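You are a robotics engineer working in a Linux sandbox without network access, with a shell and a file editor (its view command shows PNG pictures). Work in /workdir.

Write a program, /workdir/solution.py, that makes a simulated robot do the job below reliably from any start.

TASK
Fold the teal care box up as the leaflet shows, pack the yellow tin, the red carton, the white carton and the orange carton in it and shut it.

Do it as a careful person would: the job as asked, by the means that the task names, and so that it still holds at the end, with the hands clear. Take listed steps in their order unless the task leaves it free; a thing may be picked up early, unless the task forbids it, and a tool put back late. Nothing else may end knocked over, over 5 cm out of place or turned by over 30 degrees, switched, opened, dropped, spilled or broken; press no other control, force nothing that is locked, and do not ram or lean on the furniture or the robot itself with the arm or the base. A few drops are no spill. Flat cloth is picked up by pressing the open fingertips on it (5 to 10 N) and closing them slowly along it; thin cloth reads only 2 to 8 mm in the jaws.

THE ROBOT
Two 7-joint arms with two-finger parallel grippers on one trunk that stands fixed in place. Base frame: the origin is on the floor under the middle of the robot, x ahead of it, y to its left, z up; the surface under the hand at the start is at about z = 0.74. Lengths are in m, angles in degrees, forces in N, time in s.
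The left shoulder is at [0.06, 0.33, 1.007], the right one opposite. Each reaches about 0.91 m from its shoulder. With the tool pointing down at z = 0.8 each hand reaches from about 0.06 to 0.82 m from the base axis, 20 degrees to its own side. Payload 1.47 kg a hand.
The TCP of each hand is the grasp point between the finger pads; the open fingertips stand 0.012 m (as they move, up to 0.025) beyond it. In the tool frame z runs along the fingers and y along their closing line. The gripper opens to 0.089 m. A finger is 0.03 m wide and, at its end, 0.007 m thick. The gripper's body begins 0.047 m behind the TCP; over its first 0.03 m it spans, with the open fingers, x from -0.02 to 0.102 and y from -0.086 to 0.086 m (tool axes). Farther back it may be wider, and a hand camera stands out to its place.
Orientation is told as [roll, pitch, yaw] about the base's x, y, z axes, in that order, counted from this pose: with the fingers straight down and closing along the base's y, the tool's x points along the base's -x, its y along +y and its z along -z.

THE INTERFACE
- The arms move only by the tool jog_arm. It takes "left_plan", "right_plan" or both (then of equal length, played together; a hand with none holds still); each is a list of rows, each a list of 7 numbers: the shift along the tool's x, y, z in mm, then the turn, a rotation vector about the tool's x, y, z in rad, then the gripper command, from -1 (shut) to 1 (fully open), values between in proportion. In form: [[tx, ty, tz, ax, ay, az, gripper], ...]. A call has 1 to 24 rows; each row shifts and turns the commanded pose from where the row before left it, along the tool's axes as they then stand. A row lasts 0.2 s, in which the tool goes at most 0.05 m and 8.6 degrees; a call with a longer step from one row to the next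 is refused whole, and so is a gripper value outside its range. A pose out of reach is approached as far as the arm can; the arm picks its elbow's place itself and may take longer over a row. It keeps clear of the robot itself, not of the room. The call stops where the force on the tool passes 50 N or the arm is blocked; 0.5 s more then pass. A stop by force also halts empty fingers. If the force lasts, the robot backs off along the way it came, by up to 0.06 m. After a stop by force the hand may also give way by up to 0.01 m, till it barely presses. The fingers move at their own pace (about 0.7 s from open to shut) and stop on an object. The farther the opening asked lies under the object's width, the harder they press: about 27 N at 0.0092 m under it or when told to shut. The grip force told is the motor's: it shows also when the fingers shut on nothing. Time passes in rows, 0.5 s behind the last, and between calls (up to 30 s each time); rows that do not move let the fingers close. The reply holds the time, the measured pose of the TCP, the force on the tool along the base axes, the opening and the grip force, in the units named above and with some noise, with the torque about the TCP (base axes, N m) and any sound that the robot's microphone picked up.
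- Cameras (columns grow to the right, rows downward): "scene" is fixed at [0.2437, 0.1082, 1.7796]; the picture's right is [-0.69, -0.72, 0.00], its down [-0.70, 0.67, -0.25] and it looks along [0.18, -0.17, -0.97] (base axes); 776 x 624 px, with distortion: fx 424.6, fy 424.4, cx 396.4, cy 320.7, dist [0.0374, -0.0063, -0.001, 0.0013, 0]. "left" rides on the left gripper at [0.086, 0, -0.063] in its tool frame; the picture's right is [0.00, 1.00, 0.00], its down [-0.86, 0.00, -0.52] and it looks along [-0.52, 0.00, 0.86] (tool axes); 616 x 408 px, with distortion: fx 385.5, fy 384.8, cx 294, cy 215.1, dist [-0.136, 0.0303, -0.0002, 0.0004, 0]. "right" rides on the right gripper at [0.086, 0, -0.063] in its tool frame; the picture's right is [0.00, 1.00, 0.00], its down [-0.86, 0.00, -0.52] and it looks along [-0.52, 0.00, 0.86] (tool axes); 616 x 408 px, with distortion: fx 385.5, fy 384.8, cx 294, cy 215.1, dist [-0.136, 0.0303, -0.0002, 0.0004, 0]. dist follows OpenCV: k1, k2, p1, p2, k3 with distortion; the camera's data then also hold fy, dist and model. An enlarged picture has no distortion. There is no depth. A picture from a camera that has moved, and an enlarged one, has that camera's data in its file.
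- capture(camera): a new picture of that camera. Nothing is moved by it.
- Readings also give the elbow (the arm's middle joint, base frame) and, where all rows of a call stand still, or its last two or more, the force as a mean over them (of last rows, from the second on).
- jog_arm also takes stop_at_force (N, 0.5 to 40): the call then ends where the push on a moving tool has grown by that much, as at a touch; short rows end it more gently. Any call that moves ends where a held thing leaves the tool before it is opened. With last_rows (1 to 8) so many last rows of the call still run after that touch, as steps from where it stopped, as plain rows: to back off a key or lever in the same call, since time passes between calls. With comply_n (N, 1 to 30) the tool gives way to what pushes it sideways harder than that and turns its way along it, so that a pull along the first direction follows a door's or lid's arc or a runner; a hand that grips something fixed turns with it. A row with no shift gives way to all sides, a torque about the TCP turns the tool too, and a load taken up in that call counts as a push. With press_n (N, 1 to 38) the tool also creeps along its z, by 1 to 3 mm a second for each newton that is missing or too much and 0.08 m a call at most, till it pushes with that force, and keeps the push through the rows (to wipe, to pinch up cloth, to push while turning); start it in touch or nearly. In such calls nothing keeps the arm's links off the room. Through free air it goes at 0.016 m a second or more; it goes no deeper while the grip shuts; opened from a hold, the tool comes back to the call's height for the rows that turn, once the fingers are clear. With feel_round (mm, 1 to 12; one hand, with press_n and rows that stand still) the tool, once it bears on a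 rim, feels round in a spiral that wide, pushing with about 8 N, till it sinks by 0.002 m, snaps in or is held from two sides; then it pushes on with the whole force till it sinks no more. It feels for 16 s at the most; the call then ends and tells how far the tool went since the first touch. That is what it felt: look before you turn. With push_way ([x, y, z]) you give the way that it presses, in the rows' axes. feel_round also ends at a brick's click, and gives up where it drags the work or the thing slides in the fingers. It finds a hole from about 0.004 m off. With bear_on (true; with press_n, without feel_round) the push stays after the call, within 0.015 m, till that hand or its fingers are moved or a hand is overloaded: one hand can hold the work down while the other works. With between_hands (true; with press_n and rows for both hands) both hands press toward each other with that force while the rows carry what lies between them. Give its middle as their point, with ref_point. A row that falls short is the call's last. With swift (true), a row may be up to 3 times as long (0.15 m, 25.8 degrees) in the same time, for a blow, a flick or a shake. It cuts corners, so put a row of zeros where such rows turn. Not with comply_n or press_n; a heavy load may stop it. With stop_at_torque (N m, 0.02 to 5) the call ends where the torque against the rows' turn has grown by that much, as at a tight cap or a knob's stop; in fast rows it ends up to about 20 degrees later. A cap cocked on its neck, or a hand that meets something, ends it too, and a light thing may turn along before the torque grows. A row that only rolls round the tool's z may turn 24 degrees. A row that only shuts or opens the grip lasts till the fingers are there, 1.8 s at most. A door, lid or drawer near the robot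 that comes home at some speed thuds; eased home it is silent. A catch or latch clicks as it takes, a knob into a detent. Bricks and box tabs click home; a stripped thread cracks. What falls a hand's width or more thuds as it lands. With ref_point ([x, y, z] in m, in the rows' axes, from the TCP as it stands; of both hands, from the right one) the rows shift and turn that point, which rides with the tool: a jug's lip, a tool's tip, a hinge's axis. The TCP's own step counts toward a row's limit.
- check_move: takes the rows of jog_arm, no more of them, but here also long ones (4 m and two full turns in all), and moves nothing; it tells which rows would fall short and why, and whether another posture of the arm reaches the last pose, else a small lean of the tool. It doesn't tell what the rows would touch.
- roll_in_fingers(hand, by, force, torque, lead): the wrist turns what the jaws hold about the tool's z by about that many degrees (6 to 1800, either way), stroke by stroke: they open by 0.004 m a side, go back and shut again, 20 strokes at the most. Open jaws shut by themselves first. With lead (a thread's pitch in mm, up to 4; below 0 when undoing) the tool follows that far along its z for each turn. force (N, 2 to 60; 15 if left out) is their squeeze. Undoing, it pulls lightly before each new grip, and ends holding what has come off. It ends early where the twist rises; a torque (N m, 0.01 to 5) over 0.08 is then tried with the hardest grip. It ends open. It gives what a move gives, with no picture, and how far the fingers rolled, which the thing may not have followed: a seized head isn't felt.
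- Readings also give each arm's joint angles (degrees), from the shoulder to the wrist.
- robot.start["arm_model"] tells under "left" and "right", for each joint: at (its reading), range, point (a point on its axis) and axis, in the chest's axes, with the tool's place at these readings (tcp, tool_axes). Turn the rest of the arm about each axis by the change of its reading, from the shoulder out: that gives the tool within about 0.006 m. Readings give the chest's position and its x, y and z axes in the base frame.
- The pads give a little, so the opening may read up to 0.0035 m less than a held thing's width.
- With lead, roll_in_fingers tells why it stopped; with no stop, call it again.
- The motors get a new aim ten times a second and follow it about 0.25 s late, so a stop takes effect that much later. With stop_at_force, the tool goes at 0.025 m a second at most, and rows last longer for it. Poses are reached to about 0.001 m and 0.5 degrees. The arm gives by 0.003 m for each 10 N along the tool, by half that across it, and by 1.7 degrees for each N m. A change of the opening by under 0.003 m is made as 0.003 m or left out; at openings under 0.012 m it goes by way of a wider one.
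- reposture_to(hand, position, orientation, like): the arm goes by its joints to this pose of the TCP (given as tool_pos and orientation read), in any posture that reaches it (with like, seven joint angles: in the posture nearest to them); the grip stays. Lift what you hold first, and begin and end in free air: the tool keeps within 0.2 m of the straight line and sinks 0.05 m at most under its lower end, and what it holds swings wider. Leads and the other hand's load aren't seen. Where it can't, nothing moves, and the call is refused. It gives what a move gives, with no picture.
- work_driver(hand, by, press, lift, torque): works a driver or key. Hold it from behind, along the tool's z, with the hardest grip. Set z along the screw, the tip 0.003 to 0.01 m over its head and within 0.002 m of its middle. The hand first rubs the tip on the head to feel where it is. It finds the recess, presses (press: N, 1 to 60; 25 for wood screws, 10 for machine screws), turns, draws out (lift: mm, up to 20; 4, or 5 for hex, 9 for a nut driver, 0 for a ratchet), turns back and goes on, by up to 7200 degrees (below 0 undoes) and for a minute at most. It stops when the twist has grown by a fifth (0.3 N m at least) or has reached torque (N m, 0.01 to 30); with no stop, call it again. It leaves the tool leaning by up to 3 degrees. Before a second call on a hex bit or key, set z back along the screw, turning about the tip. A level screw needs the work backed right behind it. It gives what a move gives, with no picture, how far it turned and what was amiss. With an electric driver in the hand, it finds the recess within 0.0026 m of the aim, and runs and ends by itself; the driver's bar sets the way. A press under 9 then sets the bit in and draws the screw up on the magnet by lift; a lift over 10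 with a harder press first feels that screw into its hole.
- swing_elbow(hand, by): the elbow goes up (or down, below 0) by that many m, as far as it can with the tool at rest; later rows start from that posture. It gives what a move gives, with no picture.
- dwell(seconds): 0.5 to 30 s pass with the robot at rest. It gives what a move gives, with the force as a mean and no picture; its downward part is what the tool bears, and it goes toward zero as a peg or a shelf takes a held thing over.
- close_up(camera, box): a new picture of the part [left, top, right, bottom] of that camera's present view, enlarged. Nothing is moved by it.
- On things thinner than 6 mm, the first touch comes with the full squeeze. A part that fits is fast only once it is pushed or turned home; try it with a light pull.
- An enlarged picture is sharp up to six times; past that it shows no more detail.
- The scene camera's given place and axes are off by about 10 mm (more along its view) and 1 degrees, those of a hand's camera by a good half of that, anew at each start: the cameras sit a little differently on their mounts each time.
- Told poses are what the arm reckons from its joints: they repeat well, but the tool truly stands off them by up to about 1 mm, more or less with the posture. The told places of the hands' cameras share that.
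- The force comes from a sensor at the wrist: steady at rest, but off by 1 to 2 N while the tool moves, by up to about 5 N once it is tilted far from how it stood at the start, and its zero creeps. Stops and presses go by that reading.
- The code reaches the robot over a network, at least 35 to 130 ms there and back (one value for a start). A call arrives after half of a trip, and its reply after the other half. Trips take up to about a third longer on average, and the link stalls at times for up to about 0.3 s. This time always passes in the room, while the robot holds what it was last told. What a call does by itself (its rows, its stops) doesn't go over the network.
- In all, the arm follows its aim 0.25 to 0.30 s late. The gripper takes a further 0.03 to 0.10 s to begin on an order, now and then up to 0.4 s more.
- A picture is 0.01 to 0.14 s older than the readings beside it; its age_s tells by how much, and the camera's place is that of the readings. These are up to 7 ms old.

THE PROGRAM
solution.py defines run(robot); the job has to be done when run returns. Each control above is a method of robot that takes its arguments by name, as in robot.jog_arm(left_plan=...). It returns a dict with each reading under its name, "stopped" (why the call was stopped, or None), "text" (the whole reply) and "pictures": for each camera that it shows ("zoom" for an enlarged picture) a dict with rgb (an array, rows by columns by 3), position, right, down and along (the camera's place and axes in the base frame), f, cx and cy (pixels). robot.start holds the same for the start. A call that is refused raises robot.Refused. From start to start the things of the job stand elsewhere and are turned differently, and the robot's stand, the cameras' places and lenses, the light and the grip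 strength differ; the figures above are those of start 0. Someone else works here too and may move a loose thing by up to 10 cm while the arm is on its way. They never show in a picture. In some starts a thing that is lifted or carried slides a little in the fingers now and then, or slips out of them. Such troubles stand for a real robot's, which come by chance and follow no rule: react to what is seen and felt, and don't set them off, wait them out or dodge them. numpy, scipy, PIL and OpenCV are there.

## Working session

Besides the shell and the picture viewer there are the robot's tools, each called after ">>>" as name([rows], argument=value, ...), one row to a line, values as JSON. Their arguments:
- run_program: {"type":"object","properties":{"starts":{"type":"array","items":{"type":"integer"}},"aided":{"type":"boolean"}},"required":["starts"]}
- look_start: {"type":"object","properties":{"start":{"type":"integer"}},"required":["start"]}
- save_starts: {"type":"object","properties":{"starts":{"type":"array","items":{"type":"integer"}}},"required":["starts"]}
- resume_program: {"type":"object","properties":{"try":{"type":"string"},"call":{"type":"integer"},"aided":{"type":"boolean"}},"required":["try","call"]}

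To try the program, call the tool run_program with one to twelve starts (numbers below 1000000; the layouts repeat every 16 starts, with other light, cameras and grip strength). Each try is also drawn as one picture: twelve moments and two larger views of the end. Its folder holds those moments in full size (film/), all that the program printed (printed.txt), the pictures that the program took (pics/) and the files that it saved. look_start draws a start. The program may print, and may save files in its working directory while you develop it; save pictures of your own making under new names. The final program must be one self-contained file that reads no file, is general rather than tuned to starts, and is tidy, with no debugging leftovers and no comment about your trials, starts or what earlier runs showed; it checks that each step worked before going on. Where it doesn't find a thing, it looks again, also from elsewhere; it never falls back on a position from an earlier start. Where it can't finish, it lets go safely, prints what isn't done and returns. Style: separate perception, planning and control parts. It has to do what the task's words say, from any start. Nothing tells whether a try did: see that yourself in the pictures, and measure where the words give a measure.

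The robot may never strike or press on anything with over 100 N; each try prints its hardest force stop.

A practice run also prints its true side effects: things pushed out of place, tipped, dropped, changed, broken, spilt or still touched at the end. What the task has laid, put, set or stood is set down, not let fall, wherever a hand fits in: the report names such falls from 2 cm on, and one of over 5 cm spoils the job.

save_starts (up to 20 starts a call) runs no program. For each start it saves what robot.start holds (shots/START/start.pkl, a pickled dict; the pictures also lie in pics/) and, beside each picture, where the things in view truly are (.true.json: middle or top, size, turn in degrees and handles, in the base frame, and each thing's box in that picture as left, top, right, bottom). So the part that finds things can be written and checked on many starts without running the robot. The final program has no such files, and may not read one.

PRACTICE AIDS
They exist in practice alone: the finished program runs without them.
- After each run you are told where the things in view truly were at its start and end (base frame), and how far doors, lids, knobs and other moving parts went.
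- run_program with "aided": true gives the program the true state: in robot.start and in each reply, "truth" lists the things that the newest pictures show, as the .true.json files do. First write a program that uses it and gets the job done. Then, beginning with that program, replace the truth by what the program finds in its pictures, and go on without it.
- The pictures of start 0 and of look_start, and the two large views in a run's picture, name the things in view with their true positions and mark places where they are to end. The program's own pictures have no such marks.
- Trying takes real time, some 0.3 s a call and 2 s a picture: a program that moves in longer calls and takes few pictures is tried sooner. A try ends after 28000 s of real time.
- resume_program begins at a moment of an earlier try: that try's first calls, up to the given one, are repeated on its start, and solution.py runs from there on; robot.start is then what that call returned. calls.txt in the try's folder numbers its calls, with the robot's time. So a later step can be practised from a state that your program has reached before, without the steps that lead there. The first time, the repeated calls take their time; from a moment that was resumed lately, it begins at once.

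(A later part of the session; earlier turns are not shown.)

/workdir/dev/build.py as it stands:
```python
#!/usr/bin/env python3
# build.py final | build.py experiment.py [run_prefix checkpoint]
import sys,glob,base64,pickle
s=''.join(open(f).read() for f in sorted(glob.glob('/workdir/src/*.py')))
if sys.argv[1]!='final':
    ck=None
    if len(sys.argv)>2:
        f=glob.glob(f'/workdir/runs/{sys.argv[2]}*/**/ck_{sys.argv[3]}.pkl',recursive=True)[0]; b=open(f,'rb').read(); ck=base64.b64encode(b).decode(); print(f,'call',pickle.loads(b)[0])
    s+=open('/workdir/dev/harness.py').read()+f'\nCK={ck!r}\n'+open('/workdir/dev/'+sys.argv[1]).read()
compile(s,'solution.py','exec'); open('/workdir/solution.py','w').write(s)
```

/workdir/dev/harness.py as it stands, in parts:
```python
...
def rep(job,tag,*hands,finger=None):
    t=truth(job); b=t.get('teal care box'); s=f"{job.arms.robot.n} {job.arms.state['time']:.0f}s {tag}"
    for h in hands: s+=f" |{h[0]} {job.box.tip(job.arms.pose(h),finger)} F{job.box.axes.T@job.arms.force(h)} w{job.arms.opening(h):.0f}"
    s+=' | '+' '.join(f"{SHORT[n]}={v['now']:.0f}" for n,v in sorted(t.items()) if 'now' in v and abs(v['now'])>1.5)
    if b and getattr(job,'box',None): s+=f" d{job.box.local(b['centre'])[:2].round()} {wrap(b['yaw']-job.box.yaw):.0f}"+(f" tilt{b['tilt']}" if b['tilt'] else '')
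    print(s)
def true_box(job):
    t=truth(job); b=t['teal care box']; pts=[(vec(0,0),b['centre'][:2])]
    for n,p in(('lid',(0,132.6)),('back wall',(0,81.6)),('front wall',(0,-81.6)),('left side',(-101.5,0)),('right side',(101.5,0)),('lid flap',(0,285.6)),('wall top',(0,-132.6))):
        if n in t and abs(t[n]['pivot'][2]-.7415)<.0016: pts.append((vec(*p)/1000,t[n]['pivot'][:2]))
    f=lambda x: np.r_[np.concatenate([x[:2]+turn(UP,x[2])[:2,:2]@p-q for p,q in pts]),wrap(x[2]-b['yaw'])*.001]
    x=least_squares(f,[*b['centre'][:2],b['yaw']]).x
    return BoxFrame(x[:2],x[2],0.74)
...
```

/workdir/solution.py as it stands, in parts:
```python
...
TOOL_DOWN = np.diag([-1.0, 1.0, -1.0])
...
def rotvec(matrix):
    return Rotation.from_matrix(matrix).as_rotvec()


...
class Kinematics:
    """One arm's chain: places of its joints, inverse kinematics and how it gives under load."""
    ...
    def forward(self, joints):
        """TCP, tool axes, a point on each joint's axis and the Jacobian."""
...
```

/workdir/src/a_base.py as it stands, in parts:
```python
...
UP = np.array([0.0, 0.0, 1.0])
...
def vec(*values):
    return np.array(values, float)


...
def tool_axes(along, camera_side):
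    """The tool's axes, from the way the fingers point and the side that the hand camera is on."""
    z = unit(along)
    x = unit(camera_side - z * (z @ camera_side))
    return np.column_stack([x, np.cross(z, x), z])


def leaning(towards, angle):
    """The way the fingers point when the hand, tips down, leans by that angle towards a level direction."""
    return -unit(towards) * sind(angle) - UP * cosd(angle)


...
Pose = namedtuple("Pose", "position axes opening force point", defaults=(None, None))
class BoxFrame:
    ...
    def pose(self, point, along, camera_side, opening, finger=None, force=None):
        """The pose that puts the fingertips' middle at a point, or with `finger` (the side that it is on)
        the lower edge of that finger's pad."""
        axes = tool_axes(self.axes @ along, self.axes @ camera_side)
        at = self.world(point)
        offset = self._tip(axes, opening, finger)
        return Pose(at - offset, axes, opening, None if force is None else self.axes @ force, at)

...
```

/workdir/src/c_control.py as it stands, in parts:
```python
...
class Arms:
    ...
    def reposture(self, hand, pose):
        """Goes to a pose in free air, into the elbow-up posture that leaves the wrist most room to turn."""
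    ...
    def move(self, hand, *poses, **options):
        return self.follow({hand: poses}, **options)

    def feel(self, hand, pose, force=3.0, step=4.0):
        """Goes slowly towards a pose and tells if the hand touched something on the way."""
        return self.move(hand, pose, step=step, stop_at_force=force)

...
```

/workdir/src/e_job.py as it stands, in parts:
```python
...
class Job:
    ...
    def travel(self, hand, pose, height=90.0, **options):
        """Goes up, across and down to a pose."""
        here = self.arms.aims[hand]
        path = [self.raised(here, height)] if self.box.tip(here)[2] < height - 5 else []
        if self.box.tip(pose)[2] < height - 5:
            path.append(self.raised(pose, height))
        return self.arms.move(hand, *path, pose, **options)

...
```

View /tmp/a.png

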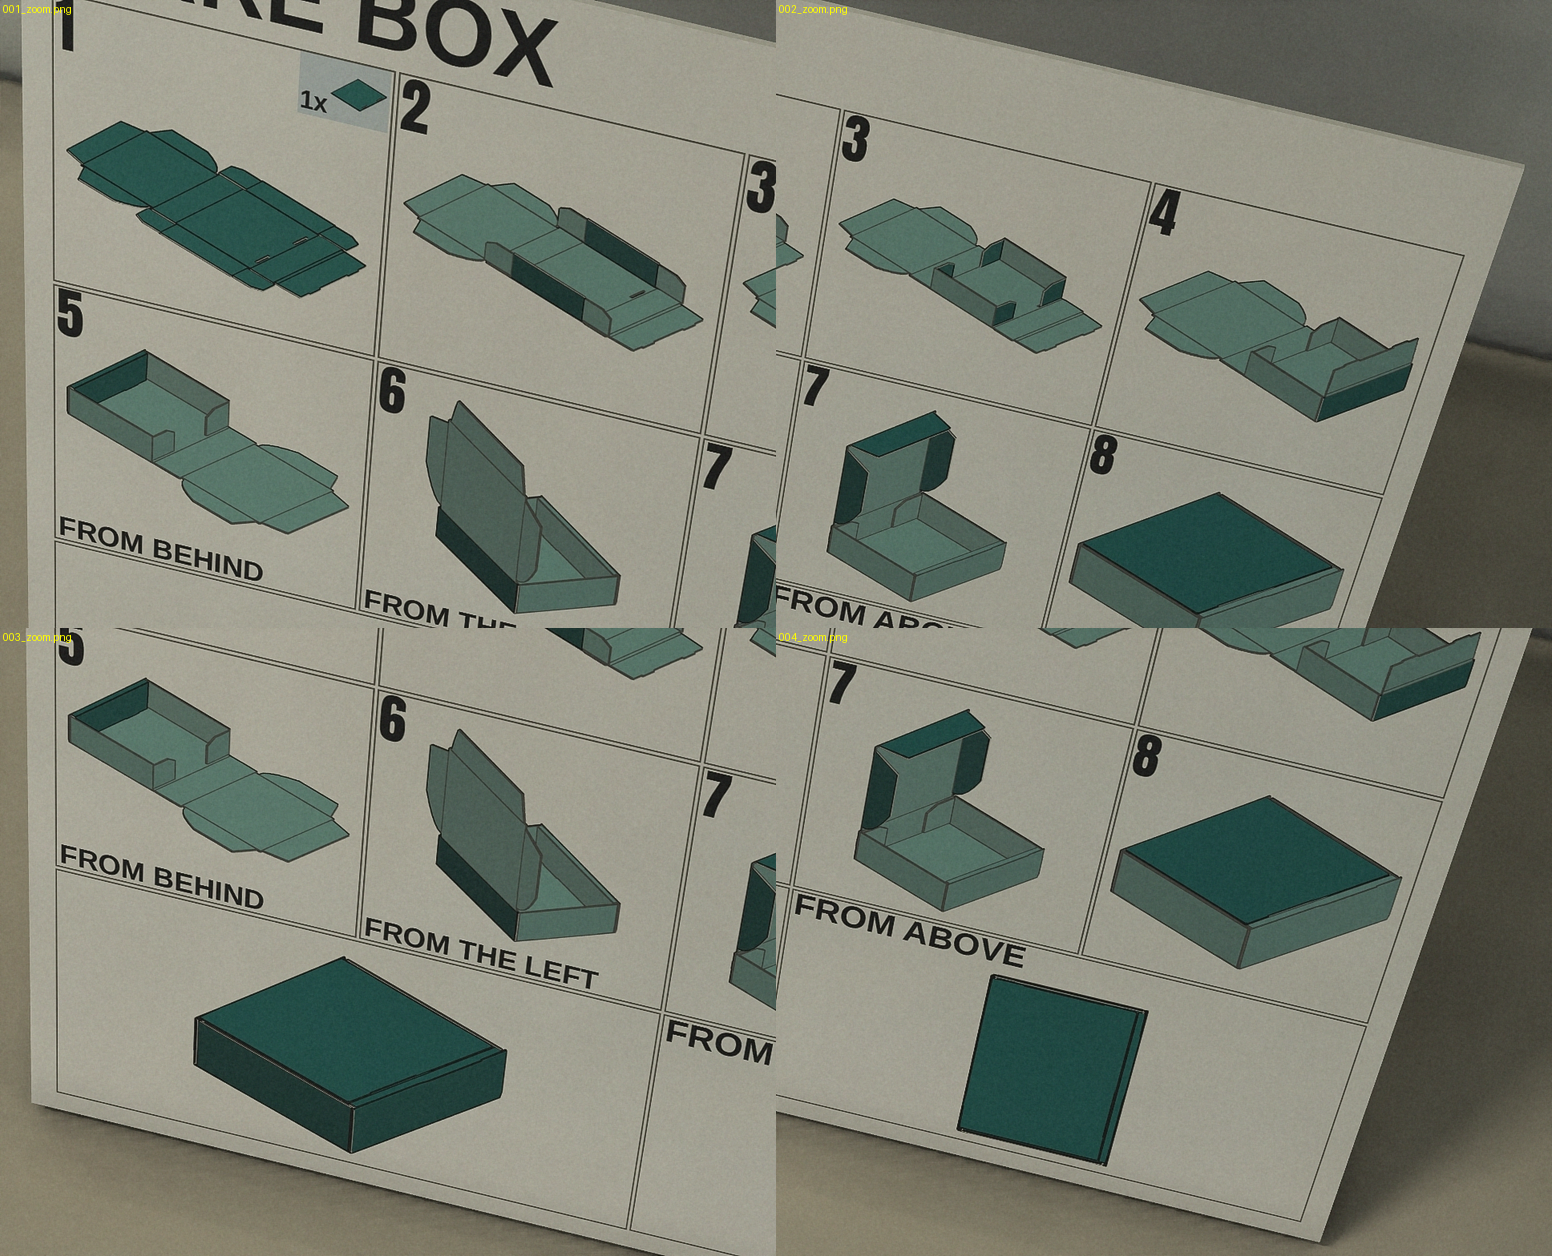

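```bash
cd /workdir; cat > dev/rdlog.py <<'E'
import pickle,sys,glob,numpy as np
np.set_printoptions(precision=2,suppress=True,linewidth=170)
def load(run):
    return pickle.load(open(glob.glob(f'/workdir/runs/{run}*/**/log.pkl',recursive=True)[0],'rb'))
if __name__=='__main__':
    L=load(sys.argv[1]); h=sys.argv[2]
    for e in L:
        n,name,aims,r=e
        a=aims[h]; a=a[2] if isinstance(a[0],str) else a
        print(n,name,r['time'],'aim-meas',(np.array(a[0])-r[h+'_tool_pos'])*1e3,'pos',np.array(r[h+'_tool_pos'])*1e3,'F',np.array(r[h+'_ft_force']),r['stopped'] and r['stopped'][:30], np.array(r[h+'_joint angles']).round())
E
python3 dev/rdlog.py 010 right; cat runs/010_start3/calls.txt | cut -c1-200 | head -12
```

```text
1 reposture_to 5.7 aim-meas [0. 0. 0.] pos [ 507.4 -417.7  975.5] F [0.1 0.1 0.1] None [-96. -18.  78. 118.  19.  67. 154.]
2 reposture_to 8.6 aim-meas [  57.9 -117.4  -44.8] pos [ 449.5 -300.3 1020.3] F [ 0.2 -0.1  0.1] None [ 10. -17.  -5. 126.  -2.  71.  96.]
4 jog_arm 11.1 aim-meas [ 0.33 -0.52  0.24] pos [ 611.7 -189.8  760.2] F [0.  0.2 0.1] None [ 15.  35.  -0. 104.   0.  41. 101.]
5 jog_arm 12.5 aim-meas [ 0.03 -0.42 -6.46] pos [ 612.  -189.9  754.9] F [-0.1 -0.2  0.7] stopped in row 4 (right hand): [ 15.  36.  -0. 104.   0.  40. 101.]
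6 jog_arm 13.4 aim-meas [-1.41 -0.61 -3.6 ] pos [ 610.7 -190.4  755. ] F [0.3 1.  4.2] None [ 15.  36.  -0. 104.   1.  40. 101.]
7 jog_arm 14.8 aim-meas [-1.63  1.58 -3.25] pos [ 574.  -152.5  754.9] F [ 1.6 -1.6  5.7] None [ 20.  32.  -1. 111.   1.  37. 109.]
8 jog_arm 16.4 aim-meas [0.1  0.6  0.24] pos [ 574.9 -150.6  852.2] F [-0.3 -0.2  0.2] None [ 20.  22.  -1. 108.   0.  50. 109.]
9 jog_arm 17.8 aim-meas [0.09 1.34 0.05] pos [ 571.5 -224.   982.2] F [0.3 0.1 0. ] None [ 20.  11.  -5. 100.  -9.  71. 107.]
11 jog_arm 20.8 aim-meas [-0.23  0.47  0.14] pos [ 570.6 -165.3  982.3] F [0.2 0.  0.2] None [ 14.  12.   4. 100.  -1.  68.  18.]
13 jog_arm 24.9 aim-meas [-0.81  1.52  0.81] pos [ 593.4 -163.6  951.2] F [0.1 0.  0.3] None [ 29.  30. -12.  77.  -1.  86. 152.]
15 jog_arm 26.9 aim-meas [-0.85  0.05 -0.76] pos [ 596.5 -414.4  953.2] F [0.3 0.6 0.4] None [  4.  15. -15. 101.   4.  64.  77.]
17 jog_arm 29.3 aim-meas [-0.45  1.05 -0.56] pos [ 596.1 -415.4  953. ] F [ 0.3 -0.1  0.3] None [  4.  15. -15. 101.   4.  64.  77.]
19 jog_arm 32.2 aim-meas [-0.15  0.85 -0.06] pos [ 595.8 -415.2  952.5] F [0.1 0.2 0.4] None [  4.  15. -15. 101.   4.  64.  77.]
21 jog_arm 35.8 aim-meas [-0.25  0.95 -0.06] pos [ 595.9 -415.3  952.5] F [0.  0.2 0.3] None [  4.  15. -15. 101.   4.  64.  77.]
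1 5.7 s reposture_to
2 8.6 s reposture_to
3 8.7 s capture
4 11.1 s jog_arm
5 12.5 s jog_arm
6 13.4 s jog_arm
7 14.8 s jog_arm
8 16.4 s jog_arm
9 17.8 s jog_arm
10 17.9 s capture
11 20.8 s jog_arm
12 20.9 s capture
```

```bash
cd /workdir; cat > dev/x2.py <<'E'
def experiment(job):
    a=job.arms; job.box=true_box(job); B=job.box; F,L=job.front_hand,job.lid_hand
    a.reposture(F,Pose(vec(.45,-.3,1.02),tool_axes(-UP,vec(0,-1,0)),88.7))
    for p,lean,cam in(((-80,0),0,-Y),((90,-40),0,X),((0,120),30,X)):
        P=lambda z: B.pose(vec(p[0],p[1],z),leaning(-Y,lean),cam,0.)
        job.travel(F,P(14),height=50); a.feel(F,P(-4)); t=a.aims[F]
        for d in((0,0,-4),(0,0,-8),(0,0,-14),(-3,0,-14),(-6,0,-14),(-9,0,-14),(-12,0,-14),(-6,0,-14),(-6,4,-14),(-6,-4,-14),(-6,0,-20),(-3,0,-8),(0,0,3)):
            a.move(F,t._replace(position=t.position+vec(*d)/1000),rest=2); rep(job,d,F)
E
python3 dev/build.py x2.py
```

```text
(no output)
```

>>> run_program(starts=[3], aided=true)

```text
start 3: the program ran to its end; ended at 64 s after 46 calls; force stops 0; side effects: none; picture: runs/011_start3/film.png
truly, at the start (base frame, m): teal care box middle [0.612, -0.19, 0.741], turned 3.0 degrees; yellow tin middle [0.72, 0.224, 0.75], turned 55.0 degrees; teal care box inside top [0.612, -0.188, 0.743], turned 3.0 degrees; red carton middle [0.524, 0.265, 0.75], turned 102.0 degrees; white carton middle [0.505, -0.397, 0.749], turned 117.0 degrees; orange carton middle [0.712, -0.453, 0.75], turned 111.0 degrees; teal care box left front ear middle [0.49, -0.304, 0.741], turned to -0.0 degrees (shut 90.0, open 0.0); teal care box inner wall middle [0.62, -0.354, 0.741], turned to -0.0 degrees (shut 90.0, open 0.0); teal care box wall top middle [0.619,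 -0.326, 0.741], turned to -0.0 degrees (shut 90.0, open 0.0); teal care box front wall middle [0.617, -0.297, 0.741], turned to -0.0 degrees (shut 90.0, open 0.0); teal care box left lid wing middle [0.485, 0.017, 0.741], turned to 0.0 degrees (shut 90.0, open 0.0); teal care box lid flap middle [0.597, 0.116, 0.741], turned to 0.0 degrees (shut 90.0, open 0.0); teal care box left side middle [0.485, -0.196, 0.741], turned to 0.0 degrees (shut 90.0, open 0.0); teal care box lid middle [0.602, 0.019, 0.741], turned to 0.0 degrees (shut 90.0, open 0.0); teal care box left back ear middle [0.48, -0.09, 0.741], turned to 0.0 degrees (shut 90.0, open 0.0); teal care box right front ear middle [0.744, -0.291, 0.741], turned to -0.0 degrees (shut 90.0, open 0.0)
truly, at the end (base frame, m): teal care box middle [0.61, -0.187, 0.741], turned 3.0 degrees; yellow tin middle [0.72, 0.224, 0.75], turned 55.0 degrees; teal care box inside top [0.61, -0.186, 0.743], turned 3.0 degrees; red carton middle [0.524, 0.265, 0.75], turned 102.0 degrees; white carton middle [0.505, -0.397, 0.749], turned 117.0 degrees; orange carton middle [0.712, -0.453, 0.75], turned 111.0 degrees; teal care box back wall middle [0.605, -0.08, 0.741], turned to -0.0 degrees (shut 90.0, open 0.0); teal care box lid middle [0.6, 0.022, 0.741], turned to 0.0 degrees (shut 90.0, open 0.0); teal care box right back ear middle [0.732, -0.075, 0.742], turned to 0.1 degrees (shut 90.0, open 0.0); teal care box left back ear middle [0.478, -0.086, 0.742], turned to 0.2 degrees (shut 90.0, open 0.0); teal care box right lid wing middle [0.717, 0.03, 0.742], turned to 0.1 degrees (shut 90.0, open 0.0); teal care box left lid wing middle [0.484, 0.02, 0.742], turned to 0.1 degrees (shut 90.0, open 0.0); teal care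 box right side middle [0.737, -0.182, 0.742], turned to 0.1 degrees (shut 90.0, open 0.0); teal care box left side middle [0.483, -0.193, 0.742], turned to 0.1 degrees (shut 90.0, open 0.0); teal care box lid flap middle [0.596, 0.119, 0.741], turned to -0.0 degrees (shut 90.0, open 0.0); teal care box front wall middle [0.615, -0.295, 0.742], turned to 0.0 degrees (shut 90.0, open 0.0)
truly, parts that move: teal care box left front ear turns from 90 (shut) to 0 (open) degrees: -0 at the start, -0 to -0 on the way, 0 at the end; teal care box inner wall turns from 90 (shut) to 0 (open) degrees: -0 at the start, -0 to -0 on the way, -0 at the end; teal care box wall top turns from 90 (shut) to 0 (open) degrees: -0 at the start, -0 to -0 on the way, -0 at the end; teal care box front wall turns from 90 (shut) to 0 (open) degrees: -0 at the start, -0 to -0 on the way, 0 at the end; teal care box left lid wing turns from 90 (shut) to 0 (open) degrees: 0 at the start, 0 to 0.1 on the way, 0.1 at the end; teal care box lid flap turns from 90 (shut) to 0 (open) degrees: 0 at the start, 0 to 0 on the way, -0 at the end; teal care box left side turns from 90 (shut) to 0 (open) degrees: 0 at the start, 0 to 0.1 on the way, 0.1 at the end; teal care box lid turns from 90 (shut) to 0 (open) degrees: 0 at the start, -0.1 to 0.3 on the way, 0 at the end
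, -14) |r [-81.1   0.5   2.3] F[-4.8 -1.2 24. ] w0 |  d[-1.  1.] 0
12 18s (-6, 4, -14) |r [-81.    0.6   2.3] F[-6.1 -7.2 25.5] w0 |  d[0. 1.] 0
13 19s (-6, -4, -14) |r [-81.    0.6   2.3] F[-3.8  4.1 23.1] w0 |  d[0. 1.] 0
14 20s (-6, 0, -20) |r [-80.6   0.7   2.1] F[-11.2  -3.2  36.7] w0 |  d[0. 1.] 0
15 22s (-3, 0, -8) |r [-80.5   0.7   2.4] F[-2.6 -0.8 14.3] w0 |  d[0. 1.] 0
16 23s (0, 0, 3) |r [-80.5  -0.4   5.3] F[0.  0.1 0. ] w0 |  d[0. 1.] 0
19 29s (0, 0, -4) |r [ 90.7 -39.3   2.5] F[-2.1 -0.1  6. ] w0 |  d[0. 1.] 0
20 30s (0, 0, -8) |r [ 91.2 -39.3   2.5] F[-4.4 -0.6 11.5] w0 |  d[1. 1.] 0
21 32s (0, 0, -14) |r [ 93.1 -38.9   2.1] F[-4.7 -0.4 18.7] w0 |  d[2. 1.] 0
22 33s (-3, 0, -14) |r [ 93.2 -38.9   2.1] F[ 1.7 -0.4 15.9] w0 |  d[2. 1.] 0
23 34s (-6, 0, -14) |r [ 92.1 -39.2   2.4] F[ 5.4  0.3 14.4] w0 |  d[1. 1.] 0
24 35s (-9, 0, -14) |r [ 88.9 -39.2   2.3] F[ 5.4 -0.3 14.5] w0 |  d[-1.  1.] 0
25 37s (-12, 0, -14) |r [ 86.4 -39.1   2.2] F[ 6.  -0.4 14.6] w0 |  d[-3.  1.] 0
26 38s (-6, 0, -14) |r [ 87.1 -38.9   2.3] F[-7.3 -0.8 19.4] w0 |  d[-2.  1.] 0
27 39s (-6, 4, -14) |r [ 87.6 -38.6   2.2] F[-6.2 -4.1 19.3] w0 |  d[-2.  2.] 0
28 40s (-6, -4, -14) |r [ 87.7 -38.7   2.2] F[-5.   2.8 18.1] w0 |  d[-2.  2.] 0
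29 42s (-6, 0, -20) |r [ 87.8 -38.6   2.1] F[-10.1  -1.3  27.3] w0 |  d[-2.  2.] 0
30 43s (-3, 0, -8) |r [ 88.  -38.6   2.3] F[-4.5  0.3 11.8] w0 |  d[-2.  2.] 0
31 44s (0, 0, 3) |r [ 89.7 -39.6   5.4] F[0.  0.1 0. ] w0 |  d[-1.  2.] 0
34 49s (0, 0, -4) |r [  0.2 120.3   4.2] F[-2.4 -1.1  6.4] w0 |  d[-1.  2.] 0
35 50s (0, 0, -8) |r [  0.6 120.7   3.7] F[-4.  -2.2 11.8] w0 |  d[0. 2.] 0
36 51s (0, 0, -14) |r [  1.8 121.1   3.2] F[-8.  -3.  22.3] w0 |  d[1. 3.] 0
37 53s (-3, 0, -14) |r [  1.8 121.2   3.3] F[-3.4 -2.1 20.7] w0 |  d[1. 3.] 0
38 54s (-6, 0, -14) |r [  1.8 121.1   3.5] F[ 2.4 -0.8 18.2] w0 |  d[1. 3.] 0
39 55s (-9, 0, -14) |r [  0.5 120.8   3.4] F[ 5.9  0.8 16.6] w0 |  d[0. 2.] 0
40 56s (-12, 0, -14) |r [ -2.2 120.4   3.5] F[ 6.5  0.3 16.3] w0 |  d[-3.  2.] 0
41 58s (-6, 0, -14) |r [ -2.1 120.5   3.2] F[-4.4 -2.6 21.1] w0 |  d[-3.  2.] 0
42 59s (-6, 4, -14) |r [ -1.5 121.7   3.3] F[-5.7 -6.6 22.2] w0 |  d[-2.  3.] 0
43 60s (-6, -4, -14) |r [ -1.4 121.7   3.5] F[ 0.3  3.6 18.6] w0 |  d[-2.  3.] 0
44 61s (-6, 0, -20) |r [ -1.4 121.6   3.2] F[-8.1 -4.4 31.3] w0 |  d[-2.  3.] 0
45 62s (-3, 0, -8) |r [ -1.4 121.7   3.7] F[-2.1 -0.2 11.7] w0 |  d[-2.  3.] 0
46 64s (0, 0, 3) |r [ -0.1 119.9   7. ] F[-0.3  0.1 -0.1] w0 |  d[-2.  3.] 0
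```

```bash
cd /workdir; python3 dev/build.py final; cat > dev/fitk.py <<'E'
import sys,pickle; sys.path[:0]=['/workdir','/workdir/dev']
from solution import *
from rdlog import load
np.set_printoptions(precision=2,suppress=True,linewidth=170)
st=pickle.load(open('shots/3/start.pkl','rb')); h='right'; K=Kinematics(st,h)
rows=[]
for n,name,aims,r in load('011'):
    if name!='jog_arm' or r['stopped']: continue
    F=np.array(r[h+'_ft_force']);T=np.array(r[h+'_ft_torque'])
    if F[2]<3: continue
    a=aims[h][2]; R=Rotation.from_euler('xyz',r[h+'_orientation'],degrees=True).as_matrix()@TOOL_DOWN
    d=np.r_[a[0]-np.array(r[h+'_tool_pos']),rotvec(a[1]@R.T)]
    J=K.forward(np.radians(r[h+'_joint angles']))[3]
    rows.append((n,d,-np.r_[F,T],J))
W=np.r_[1e3,1e3,1e3,[200]*3]
def res(x,show=False):
    o=[]
    for n,d,w,J in rows:
        g=0 if n<17 else 1 if n<32 else 2
        p=J@(J.T@w*x[:7]*1e-3)
        e=(d-p)*W; e[:3]-=x[7+3*g:10+3*g]; o.append(e)
        if show: print(n,d[:3]*1e3,np.degrees(d[3:]),-w,e)
    return np.r_[np.ravel(o),(x[:7]-1.5)*.3,x[7:]*1.]
r=least_squares(res,np.r_[np.ones(7),np.zeros(9)]); res(r.x,True); print(1000/r.x[:7],r.x[7:],np.std(r.fun))
E
python3 dev/fitk.py
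```

```text
4 [-0.7 -0.2 -3.8] [-0.   0.1  0. ] [-2.7  -0.8   7.9  -0.04  0.08  0.  ] [ 0.17 -0.01  2.49  0.2  -0.49  0.01]
5 [-1.  -0.2 -7.6] [-0.01  0.2   0.  ] [-5.2  -1.6  15.7  -0.06  0.16  0.  ] [ 0.98  0.24  1.21  0.42 -1.03 -0.  ]
6 [ -2.1  -0.5 -13.6] [-0.01  0.3   0.1 ] [-9.9  -3.1  27.4  -0.09  0.27 -0.01] [ 1.19  0.17 -1.26  0.67 -1.73  0.3 ]
7 [ -5.   -0.5 -13.6] [-0.04  0.8   0.1 ] [-4.6  -3.1  24.6  -0.1   0.12  0.05] [ 0.16 -0.41 -0.71  0.73 -1.28  0.19]
8 [ -7.8  -0.5 -13.6] [-0.16  1.29  0.1 ] [ 0.8  -1.8  21.4  -0.07 -0.01  0.03] [-1.   -0.13 -0.23  0.66 -0.81  0.12]
9 [-10.2  -0.6 -13.5] [-0.18  1.69  0.1 ] [ 6.9  -1.4  18.3  -0.09 -0.16  0.06] [-1.37 -0.63  0.57  0.84 -0.86 -0.03]
10 [-10.2  -0.6 -13.9] [-0.18  1.69  0.2 ] [ 6.9  -1.   18.3  -0.09 -0.14  0.03] [-1.44 -0.35  0.1   0.93 -0.83  0.33]
11 [ -4.6  -0.6 -13.8] [-0.04  0.8   0.2 ] [-4.7  -1.4  24.   -0.13  0.12 -0.06] [ 0.18  0.6  -1.19  0.97 -1.16  0.64]
12 [ -4.7   3.2 -13.8] [0.17 0.71 0.2 ] [-5.7  -7.5  25.5  -0.13  0.15  0.09] [ 0.46  0.25 -1.43  0.79 -1.08 -0.08]
13 [ -4.7  -4.6 -13.8] [-0.34  0.88  0.  ] [-4.    3.9  23.1  -0.06  0.12 -0.15] [-0.28  0.31 -0.9   0.68 -1.19  0.62]
14 [ -5.1  -0.9 -19.6] [-0.04  0.8   0.  ] [-11.    -3.7   36.7   -0.14   0.25   0.02] [ 0.56  0.27 -3.67  1.06 -1.85 -0.  ]
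15 [-2.3 -0.9 -7.9] [-0.02  0.5   0.  ] [-2.6  -0.9  14.3  -0.04  0.06  0.  ] [ 0.57 -0.23  1.23  0.58 -0.68 -0.01]
19 [-0.6 -0.3 -4. ] [-0.01  0.1  -0.  ] [-2.1  -0.2   6.   -0.03  0.06  0.01] [-0.11 -0.3   1.16  0.13 -0.64  0.08]
20 [-1.  -0.3 -8. ] [-0.01  0.2  -0.  ] [-4.4  -0.8  11.5  -0.02  0.09  0.04] [ 0.48 -0.22  0.33  0.13 -1.11  0.11]
21 [ -2.8  -0.8 -13.6] [-0.03  0.5  -0.  ] [-4.7  -0.6  18.7  -0.07  0.21  0.01] [ 0.96  0.17 -0.14  0.42 -1.96  0.2 ]
22 [ -5.7  -0.8 -13.6] [-0.04  0.8  -0.  ] [ 1.7  -0.3  15.9  -0.05  0.14  0.05] [-0.09 -0.33  0.22  0.37 -2.34  0.24]
23 [ -7.5  -0.4 -13.9] [-0.15  1.09  0.1 ] [ 5.4   0.6  14.4  -0.04  0.1  -0.01] [-0.87  0.61  0.25  0.27 -2.16  0.6 ]
24 [ -7.3  -0.3 -13.8] [-0.05  1.1   0.1 ] [ 5.4   0.   14.5  -0.05  0.1   0.  ] [-0.6   0.    0.27  0.41 -2.14  0.55]
25 [ -7.8  -0.2 -13.7] [-0.05  1.1   0.1 ] [ 6.   -0.1  14.6  -0.03  0.11  0.01] [-0.83 -0.02  0.53  0.4  -2.34  0.54]
26 [ -2.8  -0.5 -13.8] [-0.02  0.4   0.1 ] [-7.3  -1.2  19.4  -0.07  0.24  0.  ] [ 0.03  0.06 -1.13  0.24 -1.54  0.47]
27 [ -3.3   3.1 -13.7] [0.28 0.51 0.2 ] [-6.   -4.4  19.3  -0.1   0.22  0.05] [ 0.43 -0.27 -0.85  0.19 -1.54  0.48]
28 [ -3.4  -4.6 -13.7] [-0.32  0.48 -0.  ] [-5.1   2.6  18.1   0.04  0.19 -0.09] [-0.35  0.26 -0.67  0.55 -1.75  0.43]
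29 [ -3.4  -0.8 -19.6] [-0.03  0.6  -0.  ] [-10.    -1.8   27.3   -0.05   0.32   0.04] [ 1.06  0.16 -2.19  0.34 -2.21  0.19]
30 [-0.8 -0.8 -7.8] [-0.01  0.2  -0.  ] [-4.5   0.1  11.8   0.01  0.13  0.01] [ 0.57  0.41  0.65  0.48 -1.1   0.17]
34 [-0.1 -0.1 -3.3] [-0.1 -0.  -0.1] [-2.3  -1.2   6.4   0.05  0.04 -0.01] [ 1.11 -0.94  1.71 -0.09 -0.64 -0.23]
35 [-0.5 -0.4 -6.8] [-0.2   0.09 -0.1 ] [-3.9  -2.4  11.8   0.09  0.12  0.01] [ 1.36 -0.67  0.38 -0.28 -0.89 -0.21]
36 [ -1.6  -0.8 -12.3] [-0.41  0.28 -0.2 ] [-7.8  -3.4  22.3   0.13  0.23  0.  ] [ 0.77  1.38 -0.74 -0.42 -1.1  -0.13]
37 [ -4.5  -0.9 -12.4] [-0.43  0.58 -0.2 ] [-3.3  -2.3  20.7   0.15  0.16  0.08] [-0.44  0.43 -0.41 -0.66 -1.14 -0.71]
38 [ -7.3  -0.8 -12.6] [-0.45  0.98 -0.1 ] [ 2.4  -0.7  18.2   0.18  0.05  0.06] [-1.15 -0.58 -0.24 -0.89 -0.99 -1.26]
39 [ -8.9  -0.4 -12.5] [-0.46  1.28  0.09] [ 5.9   1.1  16.6   0.2  -0.05  0.  ] [-1.7  -0.3   0.16 -0.95 -0.66 -1.  ]
40 [ -9.2   0.1 -12.6] [-0.47  1.38  0.19] [ 6.5   0.6  16.3   0.17 -0.03 -0.03] [-1.59 -0.59 -0.21 -1.13 -0.43 -0.91]
41 [ -3.6   0.  -12.3] [-0.42  0.48 -0.  ] [-4.3  -2.8  21.1   0.18  0.2  -0.05] [ 0.22  1.16 -0.66 -0.62 -1.17 -0.13]
42 [ -4.2   2.7 -12.4] [-0.22  0.49 -0.  ] [-5.4  -6.9  22.2   0.1   0.23  0.07] [ 0.57  1.05 -1.13 -0.55 -1.33 -0.51]
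43 [ -4.2  -5.1 -12.5] [-0.74  0.76 -0.21] [ 0.1   3.6  18.6   0.27  0.1  -0.06] [-0.72 -0.41  0.12 -0.98 -0.67 -0.47]
44 [ -4.3  -1.1 -18.2] [-0.63  0.57 -0.2 ] [-7.9  -4.8  31.3   0.21  0.38  0.03] [ 0.21  1.66 -2.56 -0.94 -1.73 -0.5 ]
45 [-1.4 -1.3 -6.8] [-0.32  0.38 -0.2 ] [-2.1  -0.3  11.7   0.13  0.06  0.02] [ 0.73 -0.4   1.15 -0.44 -0.32 -0.5 ]
[ 953.26  611.67  629.08 8156.59  137.01  197.28  444.88] [ 0.17  0.08 -3.8   0.66  0.53 -1.58 -0.63  1.79 -2.44] 0.931102945837945
```

```bash
cd /workdir; python3 - <<'E'
s=open('dev/fitk.py').read()
s=s.replace("rows.append((n,d,-np.r_[F,T],J))","rows.append((n,d,-np.r_[F,T],J,R))").replace("for n,d,w,J in rows","for n,d,w,J,R in rows")
s=s.replace("p=J@(J.T@w*x[:7]*1e-3)","p=J@(J.T@w*x[:7]*1e-3)+np.r_[R@(R.T@w[:3]*x[[16,16,17]])*1e-3,np.radians(w[3:]*x[18])]")
s=s.replace("x[7:]*1.]","x[7:16]*1.]").replace("np.zeros(9)])","np.zeros(9),.15,.3,1.7])").replace("(x[:7]-1.5)*.3","(x[:7]-1000/Kinematics.STIFFNESS)*.5")
open('dev/fitk.py','w').write(s)
E
python3 dev/fitk.py | cut -c1-8,70-200
```

```text
4 [-0.7 .  ] [ 0.01 -0.04  0.07 -0.04  0.05 -0.  ]
5 [-1.    0.  ] [ 0.56  0.14  0.35  0.04  0.07 -0.02]
6 [ -2.1.27 -0.01] [ 0.19 -0.11  0.19  0.11  0.08  0.23]
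7 [ -5. .12  0.05] [-0.11 -0.5   0.23  0.13  0.16  0.3 ]
8 [ -7.8.01  0.03] [-0.44 -0.    0.13  0.09  0.35  0.12]
9 [-10.2.16  0.06] [ 0.14 -0.28  0.35  0.12 -0.04  0.03]
10 [-10.0.14  0.03] [ 0.1   0.02 -0.1   0.15  0.09  0.27]
11 [ -4.0.12 -0.06] [-0.05  0.57 -0.33  0.03  0.24  0.3 ]
12 [ -4.5  0.09] [-0.13 -0.02 -0.31  0.37  0.4   0.04]
13 [ -4.0.12 -0.15] [-0.2   0.48 -0.19 -0.3   0.27  0.12]
14 [ -5.14   0.25   0.02] [-0.56 -0.02 -0.32  0.15  0.26  0.02]
15 [-2.36  0.  ] [ 0.53 -0.22  0.13  0.24  0.11 -0.03]
19 [-0.66  0.01] [-0.09 -0.02  0.02 -0.06 -0.21  0.1 ]
20 [-1. 9  0.04] [ 0.25 -0.06 -0.07  0.06 -0.47  0.24]
21 [ -2.0.21  0.01] [ 0.67  0.06  0.37 -0.03 -0.27  0.08]
22 [ -5.0.14  0.05] [ 0.2  -0.37  0.29  0.11 -0.38  0.12]
23 [ -7.0.1  -0.01] [-0.2   0.48  0.06 -0.1  -0.05  0.12]
24 [ -7.0.1   0.  ] [ 0.09 -0.03  0.14  0.13 -0.04  0.06]
25 [ -7.0.11  0.01] [-0.04 -0.06  0.45  0.24 -0.11  0.08]
26 [ -2.0.24  0.  ] [-0.46  0.01 -0.42 -0.13  0.02  0.37]
27 [ -3.2  0.05] [ 0.02  0.17 -0.07  0.38  0.08  0.26]
28 [ -3.0.19 -0.09] [-0.63 -0.4  -0.3  -0.08 -0.27  0.2 ]
29 [ -3.05   0.32   0.04] [ 0.25 -0.11 -0.42  0.1  -0.05  0.24]
30 [-0.83  0.01] [ 0.36  0.4   0.29  0.35 -0.25  0.27]
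34 [-0.10.01] [ 0.41  0.02 -0.11  0.11 -0.47 -0.29]
35 [-0.52  0.01] [ 0.67 -0.41 -0.51  0.09 -0.29 -0.14]
36 [ -1.0.23  0.  ] [ 0.01  0.3  -0.02 -0.04 -0.05 -0.12]
37 [ -4.0.16  0.08] [-0.51 -0.12  0.21  0.02 -0.1  -0.1 ]
38 [ -7.0.05  0.06] [-0.37 -0.41  0.15  0.13 -0.15 -0.45]
39 [ -8.0.05  0.  ] [-0.35  0.42  0.33  0.25 -0.17 -0.32]
40 [ -9.0.03 -0.03] [-0.17  0.22  0.04 -0.02  0.25 -0.37]
41 [ -3.0.2  -0.05] [-0.03  0.49  0.09  0.17 -0.04 -0.17]
42 [ -4.0.23  0.07] [-0.04  0.02  0.11  0.09  0.19 -0.12]
43 [ -4.0.1  -0.06] [ 0.02 -0.25  0.09  0.06 -0.11 -0.25]
44 [ -4.0.38  0.03] [-0.07 -0.38 -0.12 -0.1   0.31 -0.17]
45 [-1.46  0.02] [ 0.44  0.1   0.16  0.11  0.   -0.26]
[ 970.260.2  0.43 0.07 0.34 0.01 0.   0.44 0.18 0.28 1.67] 0.24574495342075842
```

```bash
cd /workdir; python3 dev/fitk.py | tail -1
```

```text
[ 970.26 1082.46  825.39  845.74 5474.96  624.89  862.93] [0.04 0.03 0.2  0.43 0.07 0.34 0.01 0.   0.44 0.18 0.28 1.67] 0.24574495342075842
```

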